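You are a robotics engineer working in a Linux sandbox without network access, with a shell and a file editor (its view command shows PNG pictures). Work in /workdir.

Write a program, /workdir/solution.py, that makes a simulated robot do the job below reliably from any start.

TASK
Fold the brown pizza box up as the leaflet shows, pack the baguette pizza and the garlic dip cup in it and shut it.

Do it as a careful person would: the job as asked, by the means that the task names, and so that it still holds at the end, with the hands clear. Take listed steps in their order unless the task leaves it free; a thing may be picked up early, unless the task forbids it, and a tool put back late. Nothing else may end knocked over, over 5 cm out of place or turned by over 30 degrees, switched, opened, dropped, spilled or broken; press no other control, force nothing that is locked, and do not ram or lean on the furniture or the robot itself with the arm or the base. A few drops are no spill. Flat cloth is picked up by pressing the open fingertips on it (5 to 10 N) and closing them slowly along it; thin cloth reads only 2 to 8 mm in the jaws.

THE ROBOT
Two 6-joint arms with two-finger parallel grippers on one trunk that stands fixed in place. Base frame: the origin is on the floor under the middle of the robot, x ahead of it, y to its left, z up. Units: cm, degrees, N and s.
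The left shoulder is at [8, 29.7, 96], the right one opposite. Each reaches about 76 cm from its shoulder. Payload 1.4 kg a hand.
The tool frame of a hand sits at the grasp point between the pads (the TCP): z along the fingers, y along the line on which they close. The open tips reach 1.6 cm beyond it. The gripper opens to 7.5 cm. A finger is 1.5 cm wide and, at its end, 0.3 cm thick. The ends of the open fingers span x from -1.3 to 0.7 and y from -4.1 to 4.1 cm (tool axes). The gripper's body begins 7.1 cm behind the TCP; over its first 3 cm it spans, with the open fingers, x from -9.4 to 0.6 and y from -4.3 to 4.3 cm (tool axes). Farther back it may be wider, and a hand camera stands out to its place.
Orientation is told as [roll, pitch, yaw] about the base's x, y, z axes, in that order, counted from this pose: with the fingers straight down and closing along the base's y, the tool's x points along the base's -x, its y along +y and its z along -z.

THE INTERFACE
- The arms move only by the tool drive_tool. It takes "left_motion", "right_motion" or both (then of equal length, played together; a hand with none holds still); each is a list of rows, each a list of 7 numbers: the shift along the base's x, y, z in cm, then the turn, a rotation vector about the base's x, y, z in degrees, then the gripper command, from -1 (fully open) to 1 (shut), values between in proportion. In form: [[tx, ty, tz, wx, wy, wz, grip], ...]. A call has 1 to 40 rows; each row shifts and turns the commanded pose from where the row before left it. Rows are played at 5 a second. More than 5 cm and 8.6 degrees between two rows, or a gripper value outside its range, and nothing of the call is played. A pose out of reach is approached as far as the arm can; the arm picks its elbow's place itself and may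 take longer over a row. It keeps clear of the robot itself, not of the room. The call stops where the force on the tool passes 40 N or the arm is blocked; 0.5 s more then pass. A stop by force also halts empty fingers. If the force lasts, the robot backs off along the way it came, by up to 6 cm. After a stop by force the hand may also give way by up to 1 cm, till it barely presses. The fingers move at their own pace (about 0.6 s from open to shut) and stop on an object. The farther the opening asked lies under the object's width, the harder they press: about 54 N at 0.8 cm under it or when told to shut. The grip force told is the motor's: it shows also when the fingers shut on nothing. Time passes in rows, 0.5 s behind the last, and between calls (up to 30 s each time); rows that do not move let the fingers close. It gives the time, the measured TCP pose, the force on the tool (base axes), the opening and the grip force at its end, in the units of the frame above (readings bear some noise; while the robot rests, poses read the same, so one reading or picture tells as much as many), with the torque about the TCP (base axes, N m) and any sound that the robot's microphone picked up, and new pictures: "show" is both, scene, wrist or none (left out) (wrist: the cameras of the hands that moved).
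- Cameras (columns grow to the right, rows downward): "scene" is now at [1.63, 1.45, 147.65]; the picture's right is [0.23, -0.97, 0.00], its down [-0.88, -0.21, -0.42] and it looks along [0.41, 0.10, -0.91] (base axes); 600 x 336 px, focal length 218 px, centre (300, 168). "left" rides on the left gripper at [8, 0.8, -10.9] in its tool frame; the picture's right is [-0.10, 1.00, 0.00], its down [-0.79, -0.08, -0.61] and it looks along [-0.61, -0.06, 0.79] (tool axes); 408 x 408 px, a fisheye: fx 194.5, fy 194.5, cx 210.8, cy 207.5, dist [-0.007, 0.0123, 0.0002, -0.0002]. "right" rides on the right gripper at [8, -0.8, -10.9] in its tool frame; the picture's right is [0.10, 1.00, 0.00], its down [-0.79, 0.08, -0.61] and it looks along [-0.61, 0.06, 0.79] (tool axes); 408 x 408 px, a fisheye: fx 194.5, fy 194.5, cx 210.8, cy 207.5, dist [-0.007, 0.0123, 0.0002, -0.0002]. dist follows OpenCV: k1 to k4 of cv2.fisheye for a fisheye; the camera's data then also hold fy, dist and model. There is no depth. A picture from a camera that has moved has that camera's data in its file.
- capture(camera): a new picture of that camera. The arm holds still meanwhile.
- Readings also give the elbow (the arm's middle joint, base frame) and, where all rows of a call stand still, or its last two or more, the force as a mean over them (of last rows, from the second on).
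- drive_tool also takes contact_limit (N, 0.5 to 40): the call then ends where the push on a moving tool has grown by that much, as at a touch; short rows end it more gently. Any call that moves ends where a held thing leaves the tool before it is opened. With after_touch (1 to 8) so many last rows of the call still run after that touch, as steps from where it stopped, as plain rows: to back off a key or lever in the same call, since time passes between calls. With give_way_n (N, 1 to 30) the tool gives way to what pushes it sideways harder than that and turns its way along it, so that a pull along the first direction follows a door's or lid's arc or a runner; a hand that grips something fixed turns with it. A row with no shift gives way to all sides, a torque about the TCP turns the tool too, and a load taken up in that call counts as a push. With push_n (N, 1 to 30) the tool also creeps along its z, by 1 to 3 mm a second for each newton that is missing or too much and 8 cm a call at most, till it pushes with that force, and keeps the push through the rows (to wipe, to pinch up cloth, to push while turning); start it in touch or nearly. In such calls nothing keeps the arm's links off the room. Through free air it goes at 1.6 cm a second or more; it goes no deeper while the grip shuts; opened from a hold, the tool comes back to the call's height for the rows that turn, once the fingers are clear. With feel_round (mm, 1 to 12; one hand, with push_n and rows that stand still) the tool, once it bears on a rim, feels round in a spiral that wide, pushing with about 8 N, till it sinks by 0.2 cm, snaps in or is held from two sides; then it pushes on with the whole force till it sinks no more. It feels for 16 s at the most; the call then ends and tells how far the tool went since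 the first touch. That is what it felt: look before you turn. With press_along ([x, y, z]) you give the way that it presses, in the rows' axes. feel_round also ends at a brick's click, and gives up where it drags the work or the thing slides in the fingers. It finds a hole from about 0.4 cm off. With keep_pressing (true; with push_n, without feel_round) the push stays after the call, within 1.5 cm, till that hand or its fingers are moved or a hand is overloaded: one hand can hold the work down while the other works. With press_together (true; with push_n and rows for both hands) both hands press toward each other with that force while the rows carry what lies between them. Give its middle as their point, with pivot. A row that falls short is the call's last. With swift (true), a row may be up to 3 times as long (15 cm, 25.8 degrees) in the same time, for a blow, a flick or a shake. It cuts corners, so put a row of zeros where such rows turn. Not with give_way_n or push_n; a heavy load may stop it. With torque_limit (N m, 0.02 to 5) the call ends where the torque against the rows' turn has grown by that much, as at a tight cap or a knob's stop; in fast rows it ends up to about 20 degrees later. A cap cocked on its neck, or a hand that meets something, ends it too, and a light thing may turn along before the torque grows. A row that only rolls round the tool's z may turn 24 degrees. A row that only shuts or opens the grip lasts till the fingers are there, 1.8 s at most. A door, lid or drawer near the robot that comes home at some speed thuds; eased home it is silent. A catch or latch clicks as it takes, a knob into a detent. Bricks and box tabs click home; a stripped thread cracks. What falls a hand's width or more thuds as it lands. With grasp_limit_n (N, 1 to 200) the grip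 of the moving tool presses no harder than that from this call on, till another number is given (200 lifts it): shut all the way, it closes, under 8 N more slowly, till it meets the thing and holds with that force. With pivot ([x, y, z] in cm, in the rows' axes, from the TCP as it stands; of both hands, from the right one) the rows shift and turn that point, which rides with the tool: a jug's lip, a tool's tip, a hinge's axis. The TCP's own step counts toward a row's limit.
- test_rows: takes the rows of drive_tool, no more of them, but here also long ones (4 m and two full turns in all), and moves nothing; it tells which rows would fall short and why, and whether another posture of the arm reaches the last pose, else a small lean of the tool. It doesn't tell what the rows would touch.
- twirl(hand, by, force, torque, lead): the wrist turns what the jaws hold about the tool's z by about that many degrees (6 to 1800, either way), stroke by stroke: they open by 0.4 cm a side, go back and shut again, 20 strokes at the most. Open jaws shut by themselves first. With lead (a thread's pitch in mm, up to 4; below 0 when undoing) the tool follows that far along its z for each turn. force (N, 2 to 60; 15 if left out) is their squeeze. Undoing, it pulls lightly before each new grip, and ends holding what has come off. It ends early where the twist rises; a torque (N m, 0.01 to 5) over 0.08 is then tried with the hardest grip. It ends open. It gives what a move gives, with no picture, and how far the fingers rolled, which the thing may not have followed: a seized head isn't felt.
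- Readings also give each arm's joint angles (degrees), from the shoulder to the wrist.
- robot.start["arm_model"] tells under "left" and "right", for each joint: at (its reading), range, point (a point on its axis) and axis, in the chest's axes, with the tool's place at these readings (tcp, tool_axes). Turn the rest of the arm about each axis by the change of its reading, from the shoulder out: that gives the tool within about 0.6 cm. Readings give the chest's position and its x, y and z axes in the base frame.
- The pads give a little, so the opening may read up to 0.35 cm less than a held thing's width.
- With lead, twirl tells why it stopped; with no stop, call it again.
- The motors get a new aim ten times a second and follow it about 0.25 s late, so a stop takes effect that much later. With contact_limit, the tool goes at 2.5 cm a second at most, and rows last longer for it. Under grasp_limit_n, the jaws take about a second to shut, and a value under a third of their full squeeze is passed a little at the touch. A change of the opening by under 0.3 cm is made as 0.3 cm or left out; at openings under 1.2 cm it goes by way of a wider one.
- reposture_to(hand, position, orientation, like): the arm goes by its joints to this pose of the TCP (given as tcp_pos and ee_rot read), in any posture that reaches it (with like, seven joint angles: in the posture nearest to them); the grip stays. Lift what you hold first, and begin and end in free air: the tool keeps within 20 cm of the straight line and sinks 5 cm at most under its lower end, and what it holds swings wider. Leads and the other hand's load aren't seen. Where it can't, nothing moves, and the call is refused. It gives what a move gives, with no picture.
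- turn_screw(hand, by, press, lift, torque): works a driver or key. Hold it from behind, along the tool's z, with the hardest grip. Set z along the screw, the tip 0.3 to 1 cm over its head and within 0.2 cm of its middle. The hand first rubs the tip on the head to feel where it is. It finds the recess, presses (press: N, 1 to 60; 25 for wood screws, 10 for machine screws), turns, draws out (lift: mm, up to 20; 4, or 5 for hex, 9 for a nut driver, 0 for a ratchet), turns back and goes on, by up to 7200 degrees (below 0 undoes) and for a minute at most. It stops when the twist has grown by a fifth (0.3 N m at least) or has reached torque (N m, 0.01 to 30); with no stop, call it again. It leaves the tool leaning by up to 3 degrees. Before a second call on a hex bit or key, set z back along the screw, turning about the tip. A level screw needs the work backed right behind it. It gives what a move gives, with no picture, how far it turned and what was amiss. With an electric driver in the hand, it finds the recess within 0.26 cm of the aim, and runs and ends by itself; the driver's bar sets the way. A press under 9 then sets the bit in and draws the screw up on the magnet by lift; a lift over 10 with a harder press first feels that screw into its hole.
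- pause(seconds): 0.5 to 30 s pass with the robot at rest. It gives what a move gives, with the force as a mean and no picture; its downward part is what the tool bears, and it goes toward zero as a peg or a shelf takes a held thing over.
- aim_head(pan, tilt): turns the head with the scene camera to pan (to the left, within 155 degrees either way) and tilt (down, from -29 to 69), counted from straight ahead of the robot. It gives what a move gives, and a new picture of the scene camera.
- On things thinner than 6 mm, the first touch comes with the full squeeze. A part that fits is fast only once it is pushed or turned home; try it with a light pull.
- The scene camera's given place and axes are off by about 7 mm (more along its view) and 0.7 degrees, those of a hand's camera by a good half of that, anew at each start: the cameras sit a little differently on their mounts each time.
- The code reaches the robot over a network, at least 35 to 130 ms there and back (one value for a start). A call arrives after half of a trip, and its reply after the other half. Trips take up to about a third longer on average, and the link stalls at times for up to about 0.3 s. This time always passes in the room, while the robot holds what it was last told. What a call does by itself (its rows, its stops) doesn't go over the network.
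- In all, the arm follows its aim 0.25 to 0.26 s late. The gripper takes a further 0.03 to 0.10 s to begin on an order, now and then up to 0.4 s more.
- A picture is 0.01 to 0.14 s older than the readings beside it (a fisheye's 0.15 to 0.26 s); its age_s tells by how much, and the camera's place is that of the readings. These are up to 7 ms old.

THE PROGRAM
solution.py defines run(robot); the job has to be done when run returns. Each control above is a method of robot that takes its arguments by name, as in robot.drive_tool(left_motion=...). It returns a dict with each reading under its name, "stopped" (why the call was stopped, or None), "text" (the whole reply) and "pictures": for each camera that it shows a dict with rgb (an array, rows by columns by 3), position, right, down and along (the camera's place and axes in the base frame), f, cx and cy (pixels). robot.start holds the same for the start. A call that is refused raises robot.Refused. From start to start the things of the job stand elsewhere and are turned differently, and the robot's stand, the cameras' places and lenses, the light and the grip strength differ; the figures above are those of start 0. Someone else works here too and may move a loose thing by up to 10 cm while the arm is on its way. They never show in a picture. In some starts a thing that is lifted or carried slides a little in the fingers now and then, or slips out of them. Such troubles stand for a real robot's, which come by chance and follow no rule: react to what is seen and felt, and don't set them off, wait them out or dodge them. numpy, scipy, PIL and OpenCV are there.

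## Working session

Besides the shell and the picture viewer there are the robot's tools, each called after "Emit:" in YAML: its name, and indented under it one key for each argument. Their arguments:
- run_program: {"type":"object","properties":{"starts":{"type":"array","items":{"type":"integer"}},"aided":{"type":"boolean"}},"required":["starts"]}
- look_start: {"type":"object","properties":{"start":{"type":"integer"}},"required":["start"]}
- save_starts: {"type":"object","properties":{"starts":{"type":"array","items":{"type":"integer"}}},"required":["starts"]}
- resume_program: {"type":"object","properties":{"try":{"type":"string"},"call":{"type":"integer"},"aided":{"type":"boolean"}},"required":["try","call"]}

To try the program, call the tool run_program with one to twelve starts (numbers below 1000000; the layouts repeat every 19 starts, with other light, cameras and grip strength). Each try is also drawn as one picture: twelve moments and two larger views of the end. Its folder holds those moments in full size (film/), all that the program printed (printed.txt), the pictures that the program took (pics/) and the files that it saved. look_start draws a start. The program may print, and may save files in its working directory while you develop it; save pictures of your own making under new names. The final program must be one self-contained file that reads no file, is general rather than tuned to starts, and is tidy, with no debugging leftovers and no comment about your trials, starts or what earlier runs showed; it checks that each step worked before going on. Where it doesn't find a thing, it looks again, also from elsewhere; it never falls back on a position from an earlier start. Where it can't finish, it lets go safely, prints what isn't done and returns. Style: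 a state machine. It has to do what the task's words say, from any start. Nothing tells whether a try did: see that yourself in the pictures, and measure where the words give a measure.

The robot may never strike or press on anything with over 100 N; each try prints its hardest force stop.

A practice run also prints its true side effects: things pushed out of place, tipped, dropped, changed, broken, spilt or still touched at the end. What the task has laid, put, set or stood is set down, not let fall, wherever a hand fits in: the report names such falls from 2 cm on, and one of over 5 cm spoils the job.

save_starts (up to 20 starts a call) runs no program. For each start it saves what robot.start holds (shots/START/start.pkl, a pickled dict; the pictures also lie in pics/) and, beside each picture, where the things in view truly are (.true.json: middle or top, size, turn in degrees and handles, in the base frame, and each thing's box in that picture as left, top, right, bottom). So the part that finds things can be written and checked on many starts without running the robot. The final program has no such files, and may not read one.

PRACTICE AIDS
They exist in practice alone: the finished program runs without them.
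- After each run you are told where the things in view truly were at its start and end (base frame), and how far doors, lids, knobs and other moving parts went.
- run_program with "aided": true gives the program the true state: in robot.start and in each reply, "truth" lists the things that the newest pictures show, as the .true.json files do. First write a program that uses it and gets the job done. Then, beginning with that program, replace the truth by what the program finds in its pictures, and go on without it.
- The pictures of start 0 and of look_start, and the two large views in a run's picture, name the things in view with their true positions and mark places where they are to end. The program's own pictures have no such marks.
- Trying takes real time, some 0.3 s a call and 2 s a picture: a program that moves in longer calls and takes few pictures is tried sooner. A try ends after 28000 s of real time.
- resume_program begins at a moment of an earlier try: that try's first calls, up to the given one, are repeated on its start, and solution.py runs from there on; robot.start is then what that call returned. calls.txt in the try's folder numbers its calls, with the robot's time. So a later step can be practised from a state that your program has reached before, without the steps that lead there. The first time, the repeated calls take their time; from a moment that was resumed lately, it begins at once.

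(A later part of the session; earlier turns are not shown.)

```bash
cd /workdir && ls && wc -l src/*.py && cat mk.sh && cat x.py && cat r.py | tail -20
```

```text
L
M
S
cal.pkl
cal1.py
cal2.py
cal3.py
cal4.py
crop.py
dev.py
devkit.py
e.py
e1.py
ed.py
errors.pkl
fmap.py
fmap2.py
fuzz.py
g.py
kin.py
lib.py
mk.sh
mock.py
mock2.py
model.py
off.py
old
pics
plan
plan_dev.py
r.py
runs
same.py
sheet.py
shots
solution.py
src
st.py
start0
t.py
t2.py
view
vis_dev.py
x.py
x1.py
x2.py
x3.py
    74 src/a_head.py
   251 src/b_arm.py
   153 src/c_box.py
   371 src/d_sight.py
   117 src/e_bench.py
   244 src/f_moves.py
   114 src/g_fold.py
    66 src/h_ears.py
    98 src/i_front.py
   257 src/j_lid.py
    52 src/k_food.py
   106 src/l_layout.py
   333 src/m_work.py
   336 src/n_folder.py
   144 src/p_job.py
  2716 total
#!/bin/sh
cat src/*.py devkit.py "$@" > solution.py && python3 -c "import solution"
VERBOSE=False
Job.crease_lid=lambda s:'raise_back'
RUNS=[('088_start82',314),('088_start83',328),('088_start84',327),('088_start85',309),('088_start86',349),('088_start87',346),('088_start89',288),('088_start90',293),('088_start91',413),('088_start92',361),('088_start96',343),('088_start97',312)]
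def _lid_tell(b,r,h,*a,**k):
    if JOB.step in('raise_back','fold_lid') and JOB.holding and h=='left' and b.pose('left')[2,3]<106:
        A={**JOB.scene.angles,**SPY.ang}; L=SPY.box()@panel_frames(A)['lid']; T=inverse(L)@b.pose(h)
        print('   L',re.sub('[a-z+-]+=','',state('back lid flap wing+ wing-')),'tip',f2(place(T,[0,0,TIP]),1),'z',f2(T[:3,2],1),'y',f2(T[:3,1],1),'w',b.width(h),b.squeeze(h),'F',f2(b.force(h),0))
wrap(Body,'_play',None,_lid_tell)
def _plan(s,r,*a):
    if r: m=r[0].move; print('PLAN',type(m).__name__,xyy(s.scene.box),{k:(np.round(v,0).tolist()) for k,v in vars(m).items() if k in('end','steep','slant','roll','flip','opened','bend','flap')})
wrap(Folder,'with_floor_held',None,_plan)
    if r: m=r[0].move; print('PLAN',type(m).__name__,xyy(s.scene.box),{k:(np.round(v,0).tolist()) for k,v in vars(m).items() if k in('end','steep','slant','roll','flip','opened','bend','flap')})
wrap(Folder,'with_floor_held',None,_plan)
def snap(tag):
    p=SPY.capture(camera='left'); p=p['pictures']['left']['rgb']; cv2.imwrite(f'snap_{tag}.png',np.ascontiguousarray(p[...,::-1]))
def run(robot):
    job,tag=begin(robot,('093_start89',408)); body,scene,sight=job.body,job.scene,job.sight
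    job.step='x'; name='wing+'
    hand,move,_=job.set_up(lambda least: job.plan_fold(name,154,least))
    for k,(inset,over,push,tips,slant) in enumerate(((4,.4,3,14,move.slant),(4,.4,3,13.4,move.slant),(4,.1,3,13.4,move.slant),(3.7,.4,3,13.4,move.slant),(4,.4,4,13.4,move.slant),(4,.7,3,13.4,move.slant))):
        job.look('left'); move.box=scene.box; move.end=105; move.BEHIND=np.array([-inset,-.15]); move.OVER,move.PUSH,move.TIPS,move.DEPTH,move.BARELY=over,push,tips,18.13-tips,16.7-tips
        out=[]
        body.move(hand,move.hover()); B=SPY.box()
        for j,g in enumerate(move.taking()+[move.pressing(b) for b in np.linspace(move.bend,105,6)]):
            body.follow(hand,g,speed=1,spin=4,wait=1,grasp_limit_n=30)
            if k<2: snap(f'{k}_{j}')
            off=(body.pose(hand)-g.pose)[:3,3]@scene.box[:3,0]
            out.append(f"{SPY.ang[name]:.0f} L{SPY.ang['back']+SPY.ang['lid']:.0f}/{SPY.ang['flap']:.0f} {body.squeeze(hand):.0f}N o{off:.1f}")
        print('V',inset,over,push,tips,'|',' | '.join(out),'| yaw',f2(step_between(B,SPY.box())[5],1))
        body.follow(hand,move.at(75,move.across(75)[1]+.8),move.at(move.bend),move.around(move.bend),move.hover(),speed=2,spin=5)
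        sight.box_may_move(.3,1.5)
```

```bash
cd /workdir && cat src/j_lid.py
```

```text
# ---------------------------------------------------------------- the lid

def lid_point(opened, along, off):
    """A point of the lid as (v, z), with the back wall and lid bent by `opened` in all; `off` counts inwards."""
    back = min(opened - np.clip(opened / 5, 0, 14), 90)
    hinge = np.array([9.55 + 4.32 * cos(back), CARD / 2 + 4.32 * sin(back)])
    return hinge + along * np.array([cos(opened), sin(opened)]) + off * np.array([-sin(opened), cos(opened)])


class FlapGrip:
    """The jaws round the lid's flap, with the fingertips 1 cm from its crease."""
    SLOT, FLATTEST = 2.2, 55.  # the loose opening, and the most that the hand can lean over the table

    def __init__(self, scene, end, roll, flip):
        self.box, self.opened, self.flap = scene.box, scene.opened(), scene.angles['flap']
        self.end, self.roll, self.flip = end, roll, flip

    def axes(self, opened, bend):
        return grip_axes(self.box[:3, 1], min(90 - bend - opened, self.FLATTEST), self.roll, self.flip)

    def goal(self, opened, bend, width=0., back_off=0.):
        R, tip = self.axes(opened, bend), place(self.box, [0, *lid_point(opened, 18.13 + cos(bend), sin(bend))])
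        return tip_goal(R, tip - back_off * R[:, 2], width=width)


class LidLift(FlapGrip):
    """Gets a fingertip under the flat lid's flap, pinches it and bends the lid up far enough to get behind it."""
    TAKEN = 8.  # the lid's angle at the pinch

    def scoop(self, under, lift=0., press=0.):
        """The lower fingertip on the table, `under` the flap's edge."""
        R, (v, _) = self.axes(0, 0), lid_point(self.opened, 18.13 + 3.35 * cos(self.flap) - under, 0)
        lower = place(self.box, [0, v, .3 + lift])
        return Goal(frame(R, lower - self.flip * R[:, 1] * self.SLOT / 2 - TIP * R[:, 2]), self.SLOT, -press * Z, lower)

    def hover(self):
        return self.scoop(-2, 6)

    def taking(self):
        return [self.scoop(-1.4, .8), self.scoop(-1.4, press=2), self.scoop(1.1, press=2),
                self.goal(max(self.TAKEN, self.opened), self.flap, self.SLOT)]

    def rest(self):
        return .45 * (self.end - 25)

    def lifting(self):
        return [self.goal(opened, self.flap) for opened in np.linspace(self.TAKEN, self.end, 10)[1:]]

    def lowering(self):
        return [self.goal(opened, self.flap) for opened in np.linspace(self.end, self.rest(), 7)[1:]]

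    def leaving(self):
        return [self.goal(self.rest(), self.flap, 4.)] * 3 + [self.goal(self.rest(), self.flap, 4., 4)]

    def outline(self):
        return [self.hover(), self.taking()[2], *self.lifting()[::-4]]


class LidPush:
    """Shut fingers push the lid from behind, `u` off its middle; the hand's roll changes on the way."""
    ALONG, LOWEST = 13., 14.  # where it is pushed, and the least angle at which the fingers get behind it
    ROLLS = [((first, last), abs(first) / 120 + abs(last) / 70) for first in (-15, -28, -42) for last in (0, -12, -24)]

    def __init__(self, scene, end, u, rolls, flip):
        self.box, self.end, self.u, self.rolls, self.flip = scene.box, end, u, rolls, flip
        self.first = max(scene.opened() - max(scene.angles['lid'] - 14, 0) / 4, self.LOWEST)

    def goal(self, opened, push=0., aside=0., lift=0.):
        lean = np.interp(opened, [20, 60, 100, 160], [55, 52, 42, 26])
        along, off = np.interp(opened, [60, 160], [15.3, self.ALONG]), np.interp(opened + lean, [70, 110], [2.6, .3])
        v, z = lid_point(opened, along, -off)
        R = grip_axes(self.box[:3, 1], lean, np.interp(opened, [45, 120], self.rolls), self.flip)
        force = push * self.box[:3, :3] @ [0, -sin(opened), cos(opened)]
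        return tip_goal(R, place(self.box, [self.u, v + aside, max(z, .6) + lift]), force)

    def hover(self):
        return self.goal(self.first, aside=5, lift=2)

    def pushing(self):
        steps = int((self.end - self.first) / 6) + 3
        return [self.goal(self.first, aside=4)] + [self.goal(opened, 1.5) for opened in np.linspace(self.first, self.end, steps)]

    def leaving(self, rest):
        return [self.goal(opened) for opened in np.linspace(self.end - 6, rest, 6)] + [self.goal(rest, aside=5)]

    def outline(self):
        return [self.goal(self.first, aside=4), *[self.goal(opened) for opened in np.linspace(self.end, 60, 4)]]


class FlapTurn(FlapGrip):
    """Pinches the raised lid's flap and turns it in."""

    def __init__(self, scene, end, roll, flip):
        super().__init__(scene, end, roll, flip)
        self.rest = max(sprung_from(end), self.flap)

    def hover(self):
        return self.goal(self.opened, self.flap, 5., 6)

    def taking(self):
        return [self.goal(self.opened, self.flap, 5.)]

    def bending(self):
        return [self.goal(self.opened, bend) for bend in np.linspace(self.flap, self.end, 9)]

    def leaving(self):
        back = [self.goal(self.opened, bend) for bend in np.linspace(self.end, self.rest, 5)[1:]]
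        return back + [self.goal(self.opened, self.rest, 5., back_off) for back_off in (0, 0, 0, 6)]

    def outline(self):
        return [self.hover(), *self.bending()[::4]]


class WingGrip:
    """The jaws come over the raised lid's upper end and along a wing's crease, so that the wrist rolls about it.

    The wrist may have the room for that only if the lid is steeper than it rests; a finger then lifts it, and it
    stands at the angles `steep` when the bend begins and ends. The fingers' leading edge is `slant` off the crease.
    A spot is counted from the crease, outwards and to the inside of the lid.
    """
    TIPS = 14.  # where the fingertips are along the lid: 2 cm below the wing's corner

    def __init__(self, scene, wing, end, steep, slant):
        self.box, self.opened, self.bend = scene.box, scene.opened(), scene.angles[wing]
        self.side, self.end, self.steep, self.slant = 1 if wing[-1] == '+' else -1, end, steep, slant
        self.rest = max(sprung_from(end), self.bend)

    def lid_at(self, bend):
        return max(np.interp(bend, [self.bend, self.end], self.steep), self.opened)

    def goal(self, bend, spot, turned, slant, width, lifted_by, back_off):
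        """The jaws' plane is `turned` like a wing that is bent so far; their leading edge passes `spot`, DEPTH from the tips."""
        slope = 0 if self.side > 0 else 42  # the fingers' straight edge leads at the far wing, their sloping one at the near
        leading = np.array([.6 * self.side - self.DEPTH * sin(slope), 0, TIP - self.DEPTH * cos(slope)])
        ray, tilt = np.array([self.side * cos(turned), 0, sin(turned)]), slope + slant
        z, x = -cos(tilt) * Y - sin(tilt) * ray, self.side * (sin(tilt) * Y - cos(tilt) * ray)
        R = turn(X, self.lid_at(bend)) @ np.array([x, cross(z, x), z]).T
        opened = self.opened + lifted_by * (self.lid_at(bend) - self.opened)
        at = [self.side * (8.58 + spot[0]), *lid_point(opened, self.TIPS + self.DEPTH + back_off, spot[1])]
        return Goal(self.box @ frame(R, at - R @ leading), width)

    def hover(self):
        return self.around(self.bend, 9)

    def outline(self):
        return [self.hover(), self.taking()[0], *self.bending()[::2], self.leaving()[-2]]


class WingTurn(WingGrip):
    """Takes a wing between the jaws and rolls it in, as far as the inner finger has room."""
    DEPTH, SLOT, LOOSE = 2., .3, 2.4

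    def at(self, bend, width=SLOT, lifted_by=1., back_off=0.):
        slant = np.interp(bend, [50, 100], [self.slant, 5])
        return self.goal(bend, 1.1 * np.array([cos(bend), sin(bend)]), bend, slant, width, lifted_by, back_off)

    def around(self, bend, back_off=0.):
        return self.at(bend, 6., 0, back_off)

    def taking(self):
        return [self.around(self.bend)] + [self.at(self.bend, self.LOOSE, share) for share in (0, 0, 0, .5, 1)]

    def bending(self):
        return [self.at(bend) for bend in np.linspace(self.bend, self.end, 9)]

    def leaving(self):
        back = [self.at(bend) for bend in np.linspace(self.end, self.rest, 5)[1:]]
        lowering = [self.at(self.rest, self.LOOSE, share) for share in (1, .67, .33, 0)]
        return back + lowering + [self.around(self.rest, back_off) for back_off in (0, 0, 0, 9)]


class WingSqueeze(WingGrip):
    """One finger goes behind the lid and the other over a half-bent wing's edge; the jaws then press the wing over.

    Until the wing stands upright, the rear finger would slip, so the hand also pushes inwards.
    """
    DEPTH, BEHIND, BARELY = 4.13, np.array([-4., -CARD / 2]), 2.7  # BARELY in, the front finger is still beyond the wing
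    PUSH, OVER = 3., .4

    def across(self, bend):
        """How the jaws are turned, and their width, while they hold the wing at this bend."""
        chord = 3.35 * np.array([cos(bend), sin(bend)]) - self.BEHIND
        overlap = self.OVER - 2.15 * min(sin(self.slant), 0)
        lean = max(atan(*chord) - np.degrees(np.arcsin(min(overlap / np.linalg.norm(chord), 1))), 0)
        return -lean, chord @ [sin(lean), cos(lean)] + CARD / 2

    def at(self, bend, width=OPEN, lifted_by=1., back_off=0., clear=0.):
        turned = self.across(bend)[0]
        spot = self.BEHIND + [0, -clear] + width / 2 * np.array([-sin(turned), cos(turned)])
        return self.goal(bend, spot, turned, self.slant, width, lifted_by, back_off)

    def around(self, bend, back_off=BARELY):
        return self.at(bend, OPEN, 0, back_off, .8)

    def taking(self):
        return [self.around(self.bend), *[self.at(self.bend, OPEN, share, self.BARELY) for share in (.5, 1)], self.at(self.bend)]

    def pressing(self, bend):
        goal = self.at(bend, self.across(bend)[1])
        push = np.interp(bend, [self.bend, self.bend + 12, 100, 157], [0, self.PUSH, self.PUSH, 0])
        return Goal(goal.pose, goal.width - np.interp(bend, [60, 100], [0, .3]), -push * self.side * self.box[:3, 0], goal.pose[:3, 3])

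    def bending(self):
        return [self.pressing(bend) for bend in np.linspace(self.bend, self.end, 9)]

    def leaving(self):
        back = [self.at(bend, self.across(bend)[1] + .5) for bend in np.linspace(self.end, self.rest, 5)[1:]]
        lowering = [self.at(self.rest, OPEN, share, self.BARELY) for share in (1, .5)]
        return back + [self.at(self.rest)] * 2 + lowering + [self.around(self.rest), self.around(self.rest, 9)]


class LidShut(LidPush):
    """Pushes the lid until it is ajar. The rear fingertip then keeps it down, while the front one
    reaches over its edge, bends the flap in and leads it behind the front wall.
    """
    LOWEST, AJAR, ENTERED = 24., 160., 173.
    LED = -7.8  # the v at which the fingertip leads the flap down
    HOME, SPRUNG = {'back': 89, 'lid': 92, 'flap': 86}, {'back': 48, 'lid': 52}

    def __init__(self, scene, u, rolls, flip):
        super().__init__(scene, self.AJAR, u, rolls, flip)

    def straddle(self, opened, front, pull=0., press=1.5, lift=0.):
        """The rear fingertip on the lid and the front one at (v, z) = `front`."""
        rear = lid_point(opened, self.ALONG, -.3)
        span = front - rear
        R = grip_axes(self.box[:3, 1], atan(span[1], -span[0]), self.rolls[1], self.flip)
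        middle, at = (place(self.box, [self.u, *point]) + lift * Z for point in (rear + span / 2, rear))
        return Goal(frame(R, middle - TIP * R[:, 2]), np.linalg.norm(span), pull * self.box[:3, 1] - press * Z, at)

    def reaching(self):
        along = [self.straddle(self.AJAR, lid_point(self.AJAR, self.ALONG + width, -.3 - .1 * width))
                 for width in np.arange(.8, 7.3, .8)]
        return along + [self.straddle(self.AJAR, lid_point(self.AJAR, 20.15, depth)) for depth in (0, 1, 1.9)]

    def leading(self, opened):
        return np.array([self.LED, lid_point(opened, 18.13, 0)[1] - 2])

    def bending(self):
        first, last = lid_point(self.AJAR, 20.15, 1.9), self.leading(165)
        return [self.straddle(self.AJAR + 5 * t, first + t * (last - first), 2.5 * t) for t in np.linspace(0, 1, 7)[1:]]

    def entering(self):
        return [self.straddle(opened, self.leading(opened), 2.5) for opened in np.linspace(165, self.ENTERED, 5)[1:]]

    def pressing(self, press=10., lift=0.):
        return self.straddle(180, np.array([-9.9, 5.9]), 0, press, lift)

    def closing(self):
        return [self.straddle(174, np.array([-8.6, 5.3]), 1.5), self.straddle(175, np.array([-9.5, 5.8])),
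                self.pressing(3), self.pressing()]

    def outline(self):
        return super().outline() + [self.reaching()[-1], self.entering()[-1], self.pressing()]
```

```bash
cd /workdir && cat src/n_folder.py src/p_job.py
```

```text
# ---------------------------------------------------------------- the steps of the folding

ROLLS = (0, -15, 15, -28, 28)


class Folder(Worker):
    """Plans and carries out each kind of fold."""

    def __init__(self, robot):
        super().__init__(robot)
        self.misses = Counter()  # strokes that left their flap as it was
        self.front_raised = False

    def bend_of(self, name):
        return sum(self.scene.angles[panel] for panel in FLAPS[name].panels)

    def plan_stroke(self, name, goal, least):
        flap, bend = FLAPS[name], self.bend_of(name)
        needed = .6 if bend > 65 and goal < 100 else 1
        rolls = ROLLS[:1] if bend < 7.5 and len(flap.panels) == 1 else ROLLS  # only a level fingertip catches a flat edge
        strokes = [(Stroke(self.scene.box, flap, bend, goal, along, roll, flip, needed * effort),
                    3 * (1 - effort) + abs(roll) / 70 + abs(along) / 25)
                   for flip in (1, -1) for roll in rolls for along in (0, -flap.spread, flap.spread) for effort in (1, .92)]
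        options = [Option(hand, stroke, cost + self.mover.way(hand, stroke.hover().pose) / 150
                          + .4 * self.misses[name, hand, stroke.choices[:3]])
                   for stroke, cost in strokes if self.scene.within_edges(stroke.tip) > 2.2 + 3 * least for hand in HANDS]
        moving = flap.panels + (EARS if name.startswith('side') else ())
        return self.mover.choose(options, self.scene.obstacles(moving), least=least)

    def stroke(self, name, goal):
        """One stroke towards the overbend `goal`; gives the bend that it aimed at."""
        flap, body = FLAPS[name], self.body
        option = self.planned(lambda least: self.plan_stroke(name, goal, least))
        if not self.approach(option):
            return 0
        hand, stroke = option.hand, Stroke(self.scene.box, flap, option.move.bend, goal, *option.move.choices)
        body.move(hand, stroke.hover(), stroke.landing()[0], speed=2.5)
        down = body.move(hand, *stroke.landing()[1:], speed=.6, wait=1)
        stroke.anchor(body.pose(hand), body.width(hand))
        if down and body.move(hand, *stroke.taking(), speed=.6, wait=4, grasp_limit_n=8):
            if stroke.bend < 30 and body.squeeze(hand) > 4:
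                stroke.feel(body.pose(hand), body.width(hand))
            body.move(hand, *stroke.bending(), speed=1.3, spin=3.5, wait=25 if stroke.end > 135 else 3,
                      grasp_limit_n=stroke.squeeze)
        body.move(hand, *stroke.leaving(), wait=1)
        self.sight.box_may_move(.3, 1)
        self.sight.expect(max(stroke.gain() / 2, 5), **{flap.panels[-1]: stroke.bend + .8 * stroke.gain()})
        if name.startswith('side') and stroke.end > 140:  # the floor has bent its ears back
            self.sight.expect(4.5, **dict.fromkeys(ears_of(name), EarSweep.SPLAYED))
        self.inspect(flap.panels[-1], hands=[hand])
        self.misses[name, hand, stroke.choices[:3]] += self.bend_of(name) < stroke.bend + .3 * stroke.gain()
        return stroke.end

    def crease(self, name, wanted, goal):
        """Strokes a flap until it stays bent by `wanted`; `goal` is the overbend that should do it."""
        for _ in range(14):
            self.inspect(FLAPS[name].panels[-1])
            before = self.bend_of(name)
            if before >= wanted:
                return
            if self.stroke(name, goal) >= goal and self.bend_of(name) > min(before + 2, wanted - 8):
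                goal = min(goal + (wanted + 2 - self.bend_of(name)) / .58, 168)
        raise Setback('the %s does not stay bent' % name)

    def straighten(self, side):
        """Brings a side upright again that the work on its ears has pushed out."""
        for least in (84, 81, 79):
            self.inspect(side)
            if self.bend_of(side) < least:
                self.stroke(side, 92)

    # The ears

    def plan_ear(self, ear, end, least):
        scene, hand = self.scene, 'left' if ear[0] == 'b' else 'right'
        side, (away, home) = 'side' + ear[-1], self.own_side(hand)
        out = (1 if ear[-1] == '+' else -1) * scene.box[:3, 0]
        axes = [(R, cost + .3 * (R[:, 2] @ away > -.1))
                for R, cost in free_axes([away, unit(away + out), out, home], (10, 20, 30))]
        room = scene.obstacles((ear, side)), scene.box_balls(set(PANELS) - {side}), least
        starts = [(sweep, cost, sweep.tipping()) for R, cost in axes for sweep in [EarSweep(scene, ear, 85, R, R)]]
        first = self.mover.choose([Option(hand, sweep, cost + 2 * tipping) for sweep, cost, tipping in starts
                                   if tipping < sweep.MOST_TIPPING], *room)
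        if first is None:
            return None
        R0 = first.move.R0
        turns = [np.degrees(Rotation.from_matrix(R @ R0.T).magnitude()) for R, _ in axes]
        whole = self.mover.choose([Option(hand, sweep, cost / 2 + by / 200 + sweep.touch(end)[3] / 3)
                                   for (R, cost), by in zip(axes, turns) if by < 110
                                   for sweep in [EarSweep(scene, ear, end, R0, R)]], *room)
        spots = [(0, v if hand == 'right' else -v, CARD) for v in (4, 7)]
        hold = whole and self.plan_hold(other(hand), spots, -20 * Z, swept(whole), least)
        return hold and (whole, hold)

    def sweep_ear(self, ear, wanted, end):
        scene, body, sight, side = self.scene, self.body, self.sight, 'side' + ear[-1]
        for _ in range(5):
            self.inspect(ear, side, within=3)
            if scene.angles[ear] >= wanted:
                return
            if scene.angles[side] < 72 and max(map(scene.angles.get, ears_of(side))) < 30:
                self.crease(side, 82, 150)
            elif scene.angles[side] < 72:
                self.straighten(side)
            hand, planned, _ = self.set_up(lambda least: self.plan_ear(ear, end, least))
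            sweep = EarSweep(scene, ear, end, planned.R0, planned.R1)
            if body.move(hand, *sweep.starting(), speed=1.2):
                body.move(hand, *sweep.ending(), speed=1.2, wait=10)
            body.move(hand, *sweep.leaving(), wait=1)
            sight.box_may_move(.3, 1.5)
            sight.may_bend(5, **{side: 1})
            sight.expect(28, **{ear: 58})
            self.let_go()
            self.inspect(ear, side, within=3)
            if scene.angles[ear] > 50:
                end = min(end + (wanted + 4 - scene.angles[ear]) / .58, 172)
        raise Setback('an ear does not stay in')

    # The front wall

    def plan_ridge(self, avoid, least, shift=0., force=30.):
        """A press of the left hand on the front wall's top that keeps off the spheres `avoid`."""
        u, v = self.scene.box[:3, :2].T
        options = [Option('left', RidgePress(self.scene.box, R, along, shift, force), 2 * cost + (1 + R[:, 0] @ v))
                   for along in (7, 5) for R, cost in free_axes([v, unit(v + u)], (10, 20, 30)) if R[:, 0] @ v < -.7]
        return self.mover.choose(options, np.vstack([self.scene.obstacles(FRONT), avoid]), least=least)

    def plan_roll(self, least):
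        scene = self.scene
        for u in (-5, -3):
            roll = self.mover.choose([Option('right', Roll(scene, u, roll), abs(roll + 20) / 70) for roll in (0, -15, -22, -28)],
                                     scene.obstacles(FRONT), least=least)
            spots = [(u / 2, v, CARD) for v in (4, 7)]
            hold = roll and self.plan_hold('left', spots, -26 * Z - 4 * scene.box[:3, 1], swept(roll), least)
            if hold and self.plan_ridge(taken_by('right', roll.move.pinching()) + [0, 0, 0, 1.8], least):
                return roll, hold
        return None

    def roll_over(self):
        """Raises the front wall and turns the inner wall down; the right hand is left holding the two together."""
        body = self.body
        hand, roll, _ = self.set_up(self.plan_roll)
        roll.box, self.front_raised = self.scene.box, True
        body.move(hand, roll.hover(), roll.landing()[0])
        body.move(hand, *roll.landing()[1:], speed=.7, wait=2)
        body.move(hand, *roll.raising(), speed=1, spin=3, wait=1)
        over, stalls = roll.over, 0
        while over < 140 and stalls < 3:
            goals = [roll.turning(o, min(o / 10, 8) + 2.5 * stalls) for o in np.linspace(over, over + 22, 3)[1:]]
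            body.move(hand, *goals, speed=.8, spin=3, wait=2, grasp_limit_n=20)
            over, before = roll.turned(body.pose(hand), body.width(hand)), over
            stalls += over < before + 5
        if over > 115:
            self.pinch_wall(hand, roll)
        self.holding[hand] = roll
        self.mover.busy.add(hand)
        self.sight.box_may_move(.4, 1.5)
        if not .5 < body.width(hand) < 1.5:
            self.let_go([hand])
            raise Setback('the inner wall does not roll over')
        self.let_go(['left'])
        self.sight.expect(1.5, **{'front': 89.5, 'top': 78, 'inner': 102, 'fear+': 90, 'fear-': 90, 'side+': 89, 'side-': 89})

    def pinch_wall(self, hand, roll):
        """Shuts the jaws on the two walls: hard if the tabs scrape along the floor, then so lightly that they can sink."""
        body = self.body
        if body.width(hand) > 1.6:
            body.move(hand, roll.straddling(), speed=.6, spin=3, wait=4)
        for squeeze in (14, 22, 30, 36, 42):
            body.move(hand, roll.pinching(), speed=.4, spin=3, wait=6, grasp_limit_n=squeeze)
            if body.width(hand) < 1.15:
                break
        if body.squeeze(hand) > 17:
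            body.move(hand, roll.pinching(opening=1.4), wait=3)
        body.move(hand, roll.pinching(8, Roll.HELD), wait=6, grasp_limit_n=14)

    def press_tabs(self):
        """Presses on the wall's top until both tabs have clicked into their slots."""
        for shift, force in ((0, 25), (0, 31), (.35, 31), (-.35, 31), (0, 34), (.7, 31), (-.7, 31)):
            press = self.body.clicks < 2 and self.plan_ridge(NOTHING, -.5, shift, force)
            if press:
                with suppress(Setback):
                    if self.hold(press):
                        self.body.pause(1 if self.body.clicks > 1 else 6)
                self.let_go(['left'])
        if self.body.clicks < 2:
            raise Setback('the tabs do not click')

    def find_front(self):
        """Measures the front wall after it has been let go unlocked."""
        for name, spread in zip(FRONT, (6, 2, 9, 6, 6)):
            self.sight.may_bend(spread, **{name: 1})
        self.inspect('front', 'inner', within=4)

    # The back wall

    def with_floor_held(self, option, avoid, least):
        """A move of the left hand on the lid, with a hold of the right one on the tray's floor."""
        spots = [(0, -2, CARD), (3, -2, CARD), (0, -4, CARD), (3, -4.5, CARD)]
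        hold = option and self.plan_hold('right', spots, -20 * Z, np.vstack([avoid, swept(option)]), least, (20, 35, 45))
        return hold and (option, hold)

    def plan_lid(self, least):
        scene = self.scene
        obstacles = scene.obstacles(LID)
        push = self.mover.choose([Option('left', LidPush(scene, 106, u, rolls, 1), cost + abs(u) / 20)
                                  for u in (0, 3, -3) for rolls, cost in LidPush.ROLLS], obstacles, least=least)
        move = push
        if push and scene.opened() < LidPush.LOWEST:
            move = self.mover.choose([Option('left', LidLift(scene, top, roll, flip), abs(roll) / 100 + (80 - top) / 30)
                                      for top in (80, 70, 60) for roll in ROLLS for flip in (1, -1)], obstacles, least=least)
        return move and self.with_floor_held(move, np.vstack([scene.lid_balls(90, 100, 110), swept(push)]), least)

    def lift_lid(self):
        """Bends the back wall and the lid up past upright; they then stay raised at a slant."""
        scene, body, sight = self.scene, self.body, self.sight
        for attempt in range(5):
            if scene.opened() < LidPush.LOWEST:
                self.crease('flap', 9 + 3 * attempt, 33 + 6 * attempt)  # only so that a fingertip gets under it
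            hand, move, _ = self.set_up(self.plan_lid)
            move.box = scene.box
            if isinstance(move, LidLift):
                body.move(hand, move.hover(), move.taking()[0])
                if body.move(hand, *move.taking()[1:], speed=.5, wait=1):
                    body.move(hand, Goal(width=0.), wait=6, grasp_limit_n=20)
                    body.move(hand, *move.lifting(), spin=5, wait=8)
                    body.move(hand, *move.lowering(), spin=5, wait=1)
                body.move(hand, *move.leaving())
                sight.expect(3, back=14, lid=5)
            else:
                body.move(hand, *move.pushing(), spin=5, wait=15)
                body.move(hand, *move.leaving(38), speed=3, wait=1)
                sight.expect(3, back=28, lid=7)
            sight.box_may_move(.3, 1.5)
            sight.may_bend(8, back=1, lid=.2)
            sight.may_bend(3, flap=1)
            self.let_go()
            self.inspect('back', 'lid', within=3)
            if isinstance(move, LidPush) and scene.opened() > LidShut.LOWEST:
                return
        raise Setback('the lid does not stay up')

    # The wings and the flap

    def plan_fold(self, name, goal, least):
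        scene = self.scene
        if name == 'flap':
            moves = [(FlapTurn(scene, goal, roll, flip), abs(roll) / 100) for roll in (*ROLLS, 38, -38) for flip in (1, -1)]
        elif scene.angles[name] < 38:
            moves = [(WingTurn(scene, name, end, (first, last), slant), (105 - end) / 40 + first / 80 + abs(last - 60) / 200 - slant / 200)
                     for end in (105, 95, 85) for first in (40, 50, 60) for last in (50, 60, 70, 80) for slant in (-8, -18)]
        else:
            moves = [(WingSqueeze(scene, name, goal, (steep, steep), slant), abs(steep - 80) / 80 - slant / 40)
                     for steep in (60, 70, 80, 90) for slant in (0, -9, -18)]
        option = self.mover.choose([Option('left', move, cost) for move, cost in moves], scene.obstacles(LID), least=least)
        return self.with_floor_held(option, scene.lid_balls(60, 90), least)

    def fold_in(self, name, wanted, goal):
        """Bends a wing or the flap of the raised lid until it stays bent by `wanted`; `goal` is the overbend that should do it."""
        scene, body, sight = self.scene, self.body, self.sight
        for _ in range(6):
            self.inspect(name, 'back', 'lid')
            before = scene.angles[name]
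            if before >= wanted:
                return
            hand, move, _ = self.set_up(lambda least: self.plan_fold(name, goal, least))
            move.box = scene.box
            if body.move(hand, move.hover(), *move.taking(), speed=1.2, spin=4, wait=2):
                body.move(hand, move.bending()[0], wait=4, grasp_limit_n=30)
                body.move(hand, *move.bending()[1:], speed=1, spin=4, wait=25 if move.end > 135 else 3, grasp_limit_n=30)
            body.move(hand, *move.leaving(), speed=1.5, spin=5, wait=1)
            sight.box_may_move(.3, 1.5)
            sight.may_bend(4, back=1, lid=.2)
            sight.expect(max((move.rest - before) / 2, 5), **{name: before + .8 * (move.rest - before)})
            self.let_go()
            self.inspect(name, 'back', 'lid')
            if move.end >= goal and scene.angles[name] > min(before + 2, wanted - 8):
                goal = min(goal + (wanted + 2 - scene.angles[name]) / .58, 168)
        raise Setback('the %s does not stay bent' % name)

    # Shutting

    def plan_shut(self, least):
        scene = self.scene
        for u in (3.5, -3.5):
            shut = self.mover.choose([Option('left', LidShut(scene, u, rolls, 1), cost) for rolls, cost in LidPush.ROLLS],
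                                     np.vstack([scene.food_balls(), scene.clutter]), least=least)
            hold = shut and self.plan_hold('right', [(-2.2 * u, -8.8, 4.65)], -12 * Z,
                                           np.vstack([scene.lid_balls(130, 145, 160), swept(shut)]), least, (40, 50, 58), FRONT)
            if hold:
                return shut, hold
        return None

    def shut_lid(self):
        """Leads the flap in and presses the lid home; it backs out if the hand on the front wall loses its hold."""
        body = self.body
        hand, shut, _ = self.set_up(self.plan_shut)
        self.reseat('right')
        shut.box, seat, gone = self.scene.box, body.pose('right'), []
        body.move(hand, *shut.pushing(), spin=5, wait=3)
        for goals in (shut.reaching(), shut.bending(), shut.entering()):
            gone += goals
            if not body.move(hand, *goals, speed=1, spin=4, wait=2, grasp_limit_n=12) or apart(seat, body.pose('right'))[0] > 1.1:
                body.move(hand, *gone[::-1], speed=1, spin=4)
                break
        else:
            self.let_go()
            body.move(hand, *shut.closing(), speed=.6, spin=4, wait=45)
            body.move(hand, shut.pressing(0), shut.pressing(0, 1.5), speed=.4)
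        body.move(hand, *shut.leaving(78), speed=3, wait=1)
        self.sight.expect(1, **shut.SPRUNG)  # the hands must get clear even if the lid has followed them up
        self.withdraw()
        self.sight.expect(1.2, **shut.HOME)

    # Packing

    def inside(self, name):
        """Tells whether the food lies on the box's floor, clear of the walls."""
        spine = place(inverse(self.scene.box), np.c_[Layout.spine(name, self.scene.food[name]), np.zeros(5)])
        return abs(spine[:, :2] - [0, .2]).max() + FOOD[name].width / 2 < 8.3

    def berths(self, name):
        """Places in the box for a food, each with its cost. The baguette has most room aslant, off the middle."""
        if name == 'baguette':
            spots = [(*(side * np.clip(room, 0, 3) * [1 if yaw > 90 else -1, 1]), yaw, .8 * max(-room.min(), 0))
                     for yaw in (0, 22, 45, 68, 90, 112, 135, 158) for side in (1, -1)
                     for room in [4.4 - 4.9 * abs(np.array([cos(yaw), sin(yaw)]))]]
        else:
            taken = place(inverse(self.scene.box), np.c_[Layout.spine('baguette', self.scene.food['baguette']), np.zeros(5)])
            spots = [(u, v, 0, max(7.8 - room, 0) / 3 + np.hypot(u, v) / 20)
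                     for u in np.linspace(-4.3, 4.3, 5) for v in np.linspace(-4.3, 4.3, 5)
                     for room in [cdist([(u, v + .4)], taken[:, :2]).min()] if room > 6.1]
        return [(self.scene.box @ frame(turn(Z, yaw), [u, v + .4, CARD]), cost)
                for u, v, yaw, cost in sorted(spots, key=lambda spot: spot[3])]


# ---------------------------------------------------------------- the job

HOME = np.array([40., 15, 2])  # x, y and yaw of the box where both arms reach all its folds
HEAD_VIEWS = ((10, 58), (-10, 55), (28, 52))
STEPS = ('survey', 'make_room', 'raise_sides', 'fold_ears', 'roll_front', 'raise_back', 'fold_lid', 'pack', 'shut')
SIDE_RESTS = [{side: angle} for side in ('side+', 'side-') for angle in (20, 42, 64)]
FRONT_RESTS = [dict(zip(FRONT, angles)) for angles in ((52, 55, 42), (52, 53, 64), (90, 74, 106), (22, 22, 12))]
LID_RESTS = [dict(zip(LID, (*angles, 66))) for angles in ((15, 3), (36, 3), (45, 25), (45, 48), (58, 58), (82, 56), (88, 75))]
SHUT = 172.  # a lid that rests this far down has its flap behind the front wall
MOST_SETBACKS = 7  # in one step


class Job(Folder):
    """The state machine. Each state does what is still missing of its step, checks it, and names the next state."""

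    def work(self, state=STEPS[0]):
        setbacks = Counter()
        while state != 'done':
            if state in STEPS:
                self.step = state
            try:
                state = getattr(self, state)()
            except (Setback, self.body.robot.Refused) as trouble:
                print('%s: %s' % (self.step, trouble))
                setbacks[self.step] += 1
                if setbacks[self.step] > MOST_SETBACKS:
                    break
                state = 'recover'
        self.withdraw()
        if state == 'done':
            print('The box is folded, packed and shut.')
        else:
            print('Not done: ' + ', '.join(STEPS[STEPS.index(self.step):]))

    def find_box(self):
        """Clears the view and finds the box, whose loose folds may have sprung elsewhere, and the food."""
        self.withdraw()
        self.sight.box_may_move(1, 3)
        guesses = {'fold_ears': SIDE_RESTS, 'roll_front': FRONT_RESTS * self.front_raised, 'raise_back': LID_RESTS,
                   'pack': LID_RESTS, 'shut': LID_RESTS + [LidShut.HOME]}.get(self.step, ())
        for pan, tilt in HEAD_VIEWS:
            self.body.aim_head(pan, tilt)
            shot = self.sight.shoot('scene')
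            if self.sight.reconsider(shot, guesses):
                self.spot_food(shot)
                return shot
        raise Setback('the box is not in sight')

    def recover(self):
        self.find_box()
        return self.step

    def survey(self):
        map_bench(self.sight, self.find_box())
        for hand, v in zip(HANDS, (10, -2)):
            for azimuth, slant, yaw in ((0, 10, 0), (45, 25, 50), (-45, 25, -50), (180, 15, 0)):
                sights = [(slanted(azimuth, slant), 0)] + [(slanted(a, s), .2 + s / 200) for a in (-40, 0, 40) for s in (20, 40)]
                if self.view([hand], place(self.scene.box, [0, v, 0]), 28, sights, (yaw - 25, yaw, yaw + 25)):
                    self.look(hand)
            self.mover.park(hand)
        shot = self.look('scene')
        if shot is None:
            raise Setback('the box is not in sight')
        self.spot_food(shot)
        map_bench(self.sight, shot)
        return 'make_room'

    def make_room(self):
        for name in set(FOOD) - set(self.scene.food):
            self.find_closely(name)
        stations = Layout(self.scene).stations(HOME)
        if not stations:
            raise Setback('there is no room to work in')
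        self.slide(stations[0])
        return 'raise_sides'

    def raise_sides(self):
        for name in ('side+', 'side-'):
            self.crease(name, 84.5, 152)
        return 'fold_ears'

    def fold_ears(self):
        for ear in EARS:
            self.sweep_ear(ear, *((70, 143) if ear[0] == 'f' else (76, 150)))
        for name in ('side+', 'side-'):
            self.straighten(name)
        for ear in EARS:  # one that was only wedged against the floor may have come free
            self.sight.may_bend(14, **{ear: 1})
        self.inspect(*EARS, within=3.5)
        if min(map(self.scene.angles.get, EARS)) < 64:
            raise Setback('an ear has sprung back')
        return 'roll_front'

    def roll_front(self):
        if self.front_raised:
            self.find_front()
        if self.scene.angles['front'] < Roll.RAISED:
            self.crease('inner', 13, 60)
        self.roll_over()
        self.press_tabs()
        self.let_go()
        self.sight.lock(**dict(zip(FRONT + ('side+', 'side-'), (89.4, 86, 93, 89.5, 89.5, 89, 89))))
        return 'raise_back'

    def raise_back(self):
        self.lift_lid()
        return 'fold_lid'

    def fold_lid(self):
        for name in ('wing+', 'wing-'):
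            self.fold_in(name, 84, 154)
        self.fold_in('flap', 60, 122)
        self.planned(self.plan_shut)  # the box is best moved while it is empty
        return 'pack'

    def pack(self):
        for _ in range(7):
            self.find_box()
            for name in FOOD:
                self.find_closely(name)
                if not self.inside(name):
                    self.scene.packed.discard(name)
                    self.bring(name, self.berths(name))
                    break
                self.scene.packed.add(name)
            else:
                return 'shut'
        raise Setback('the food does not lie well in the box')

    def shut(self):
        for _ in range(4):
            self.sight.may_bend(5, lid=1)
            self.inspect('lid', 'back', within=2)
            if self.scene.opened() >= SHUT:
                return 'done'
            self.shut_lid()
            self.find_box()
        raise Setback('the lid does not stay shut')


def run(robot):
    Job(robot).work()
```

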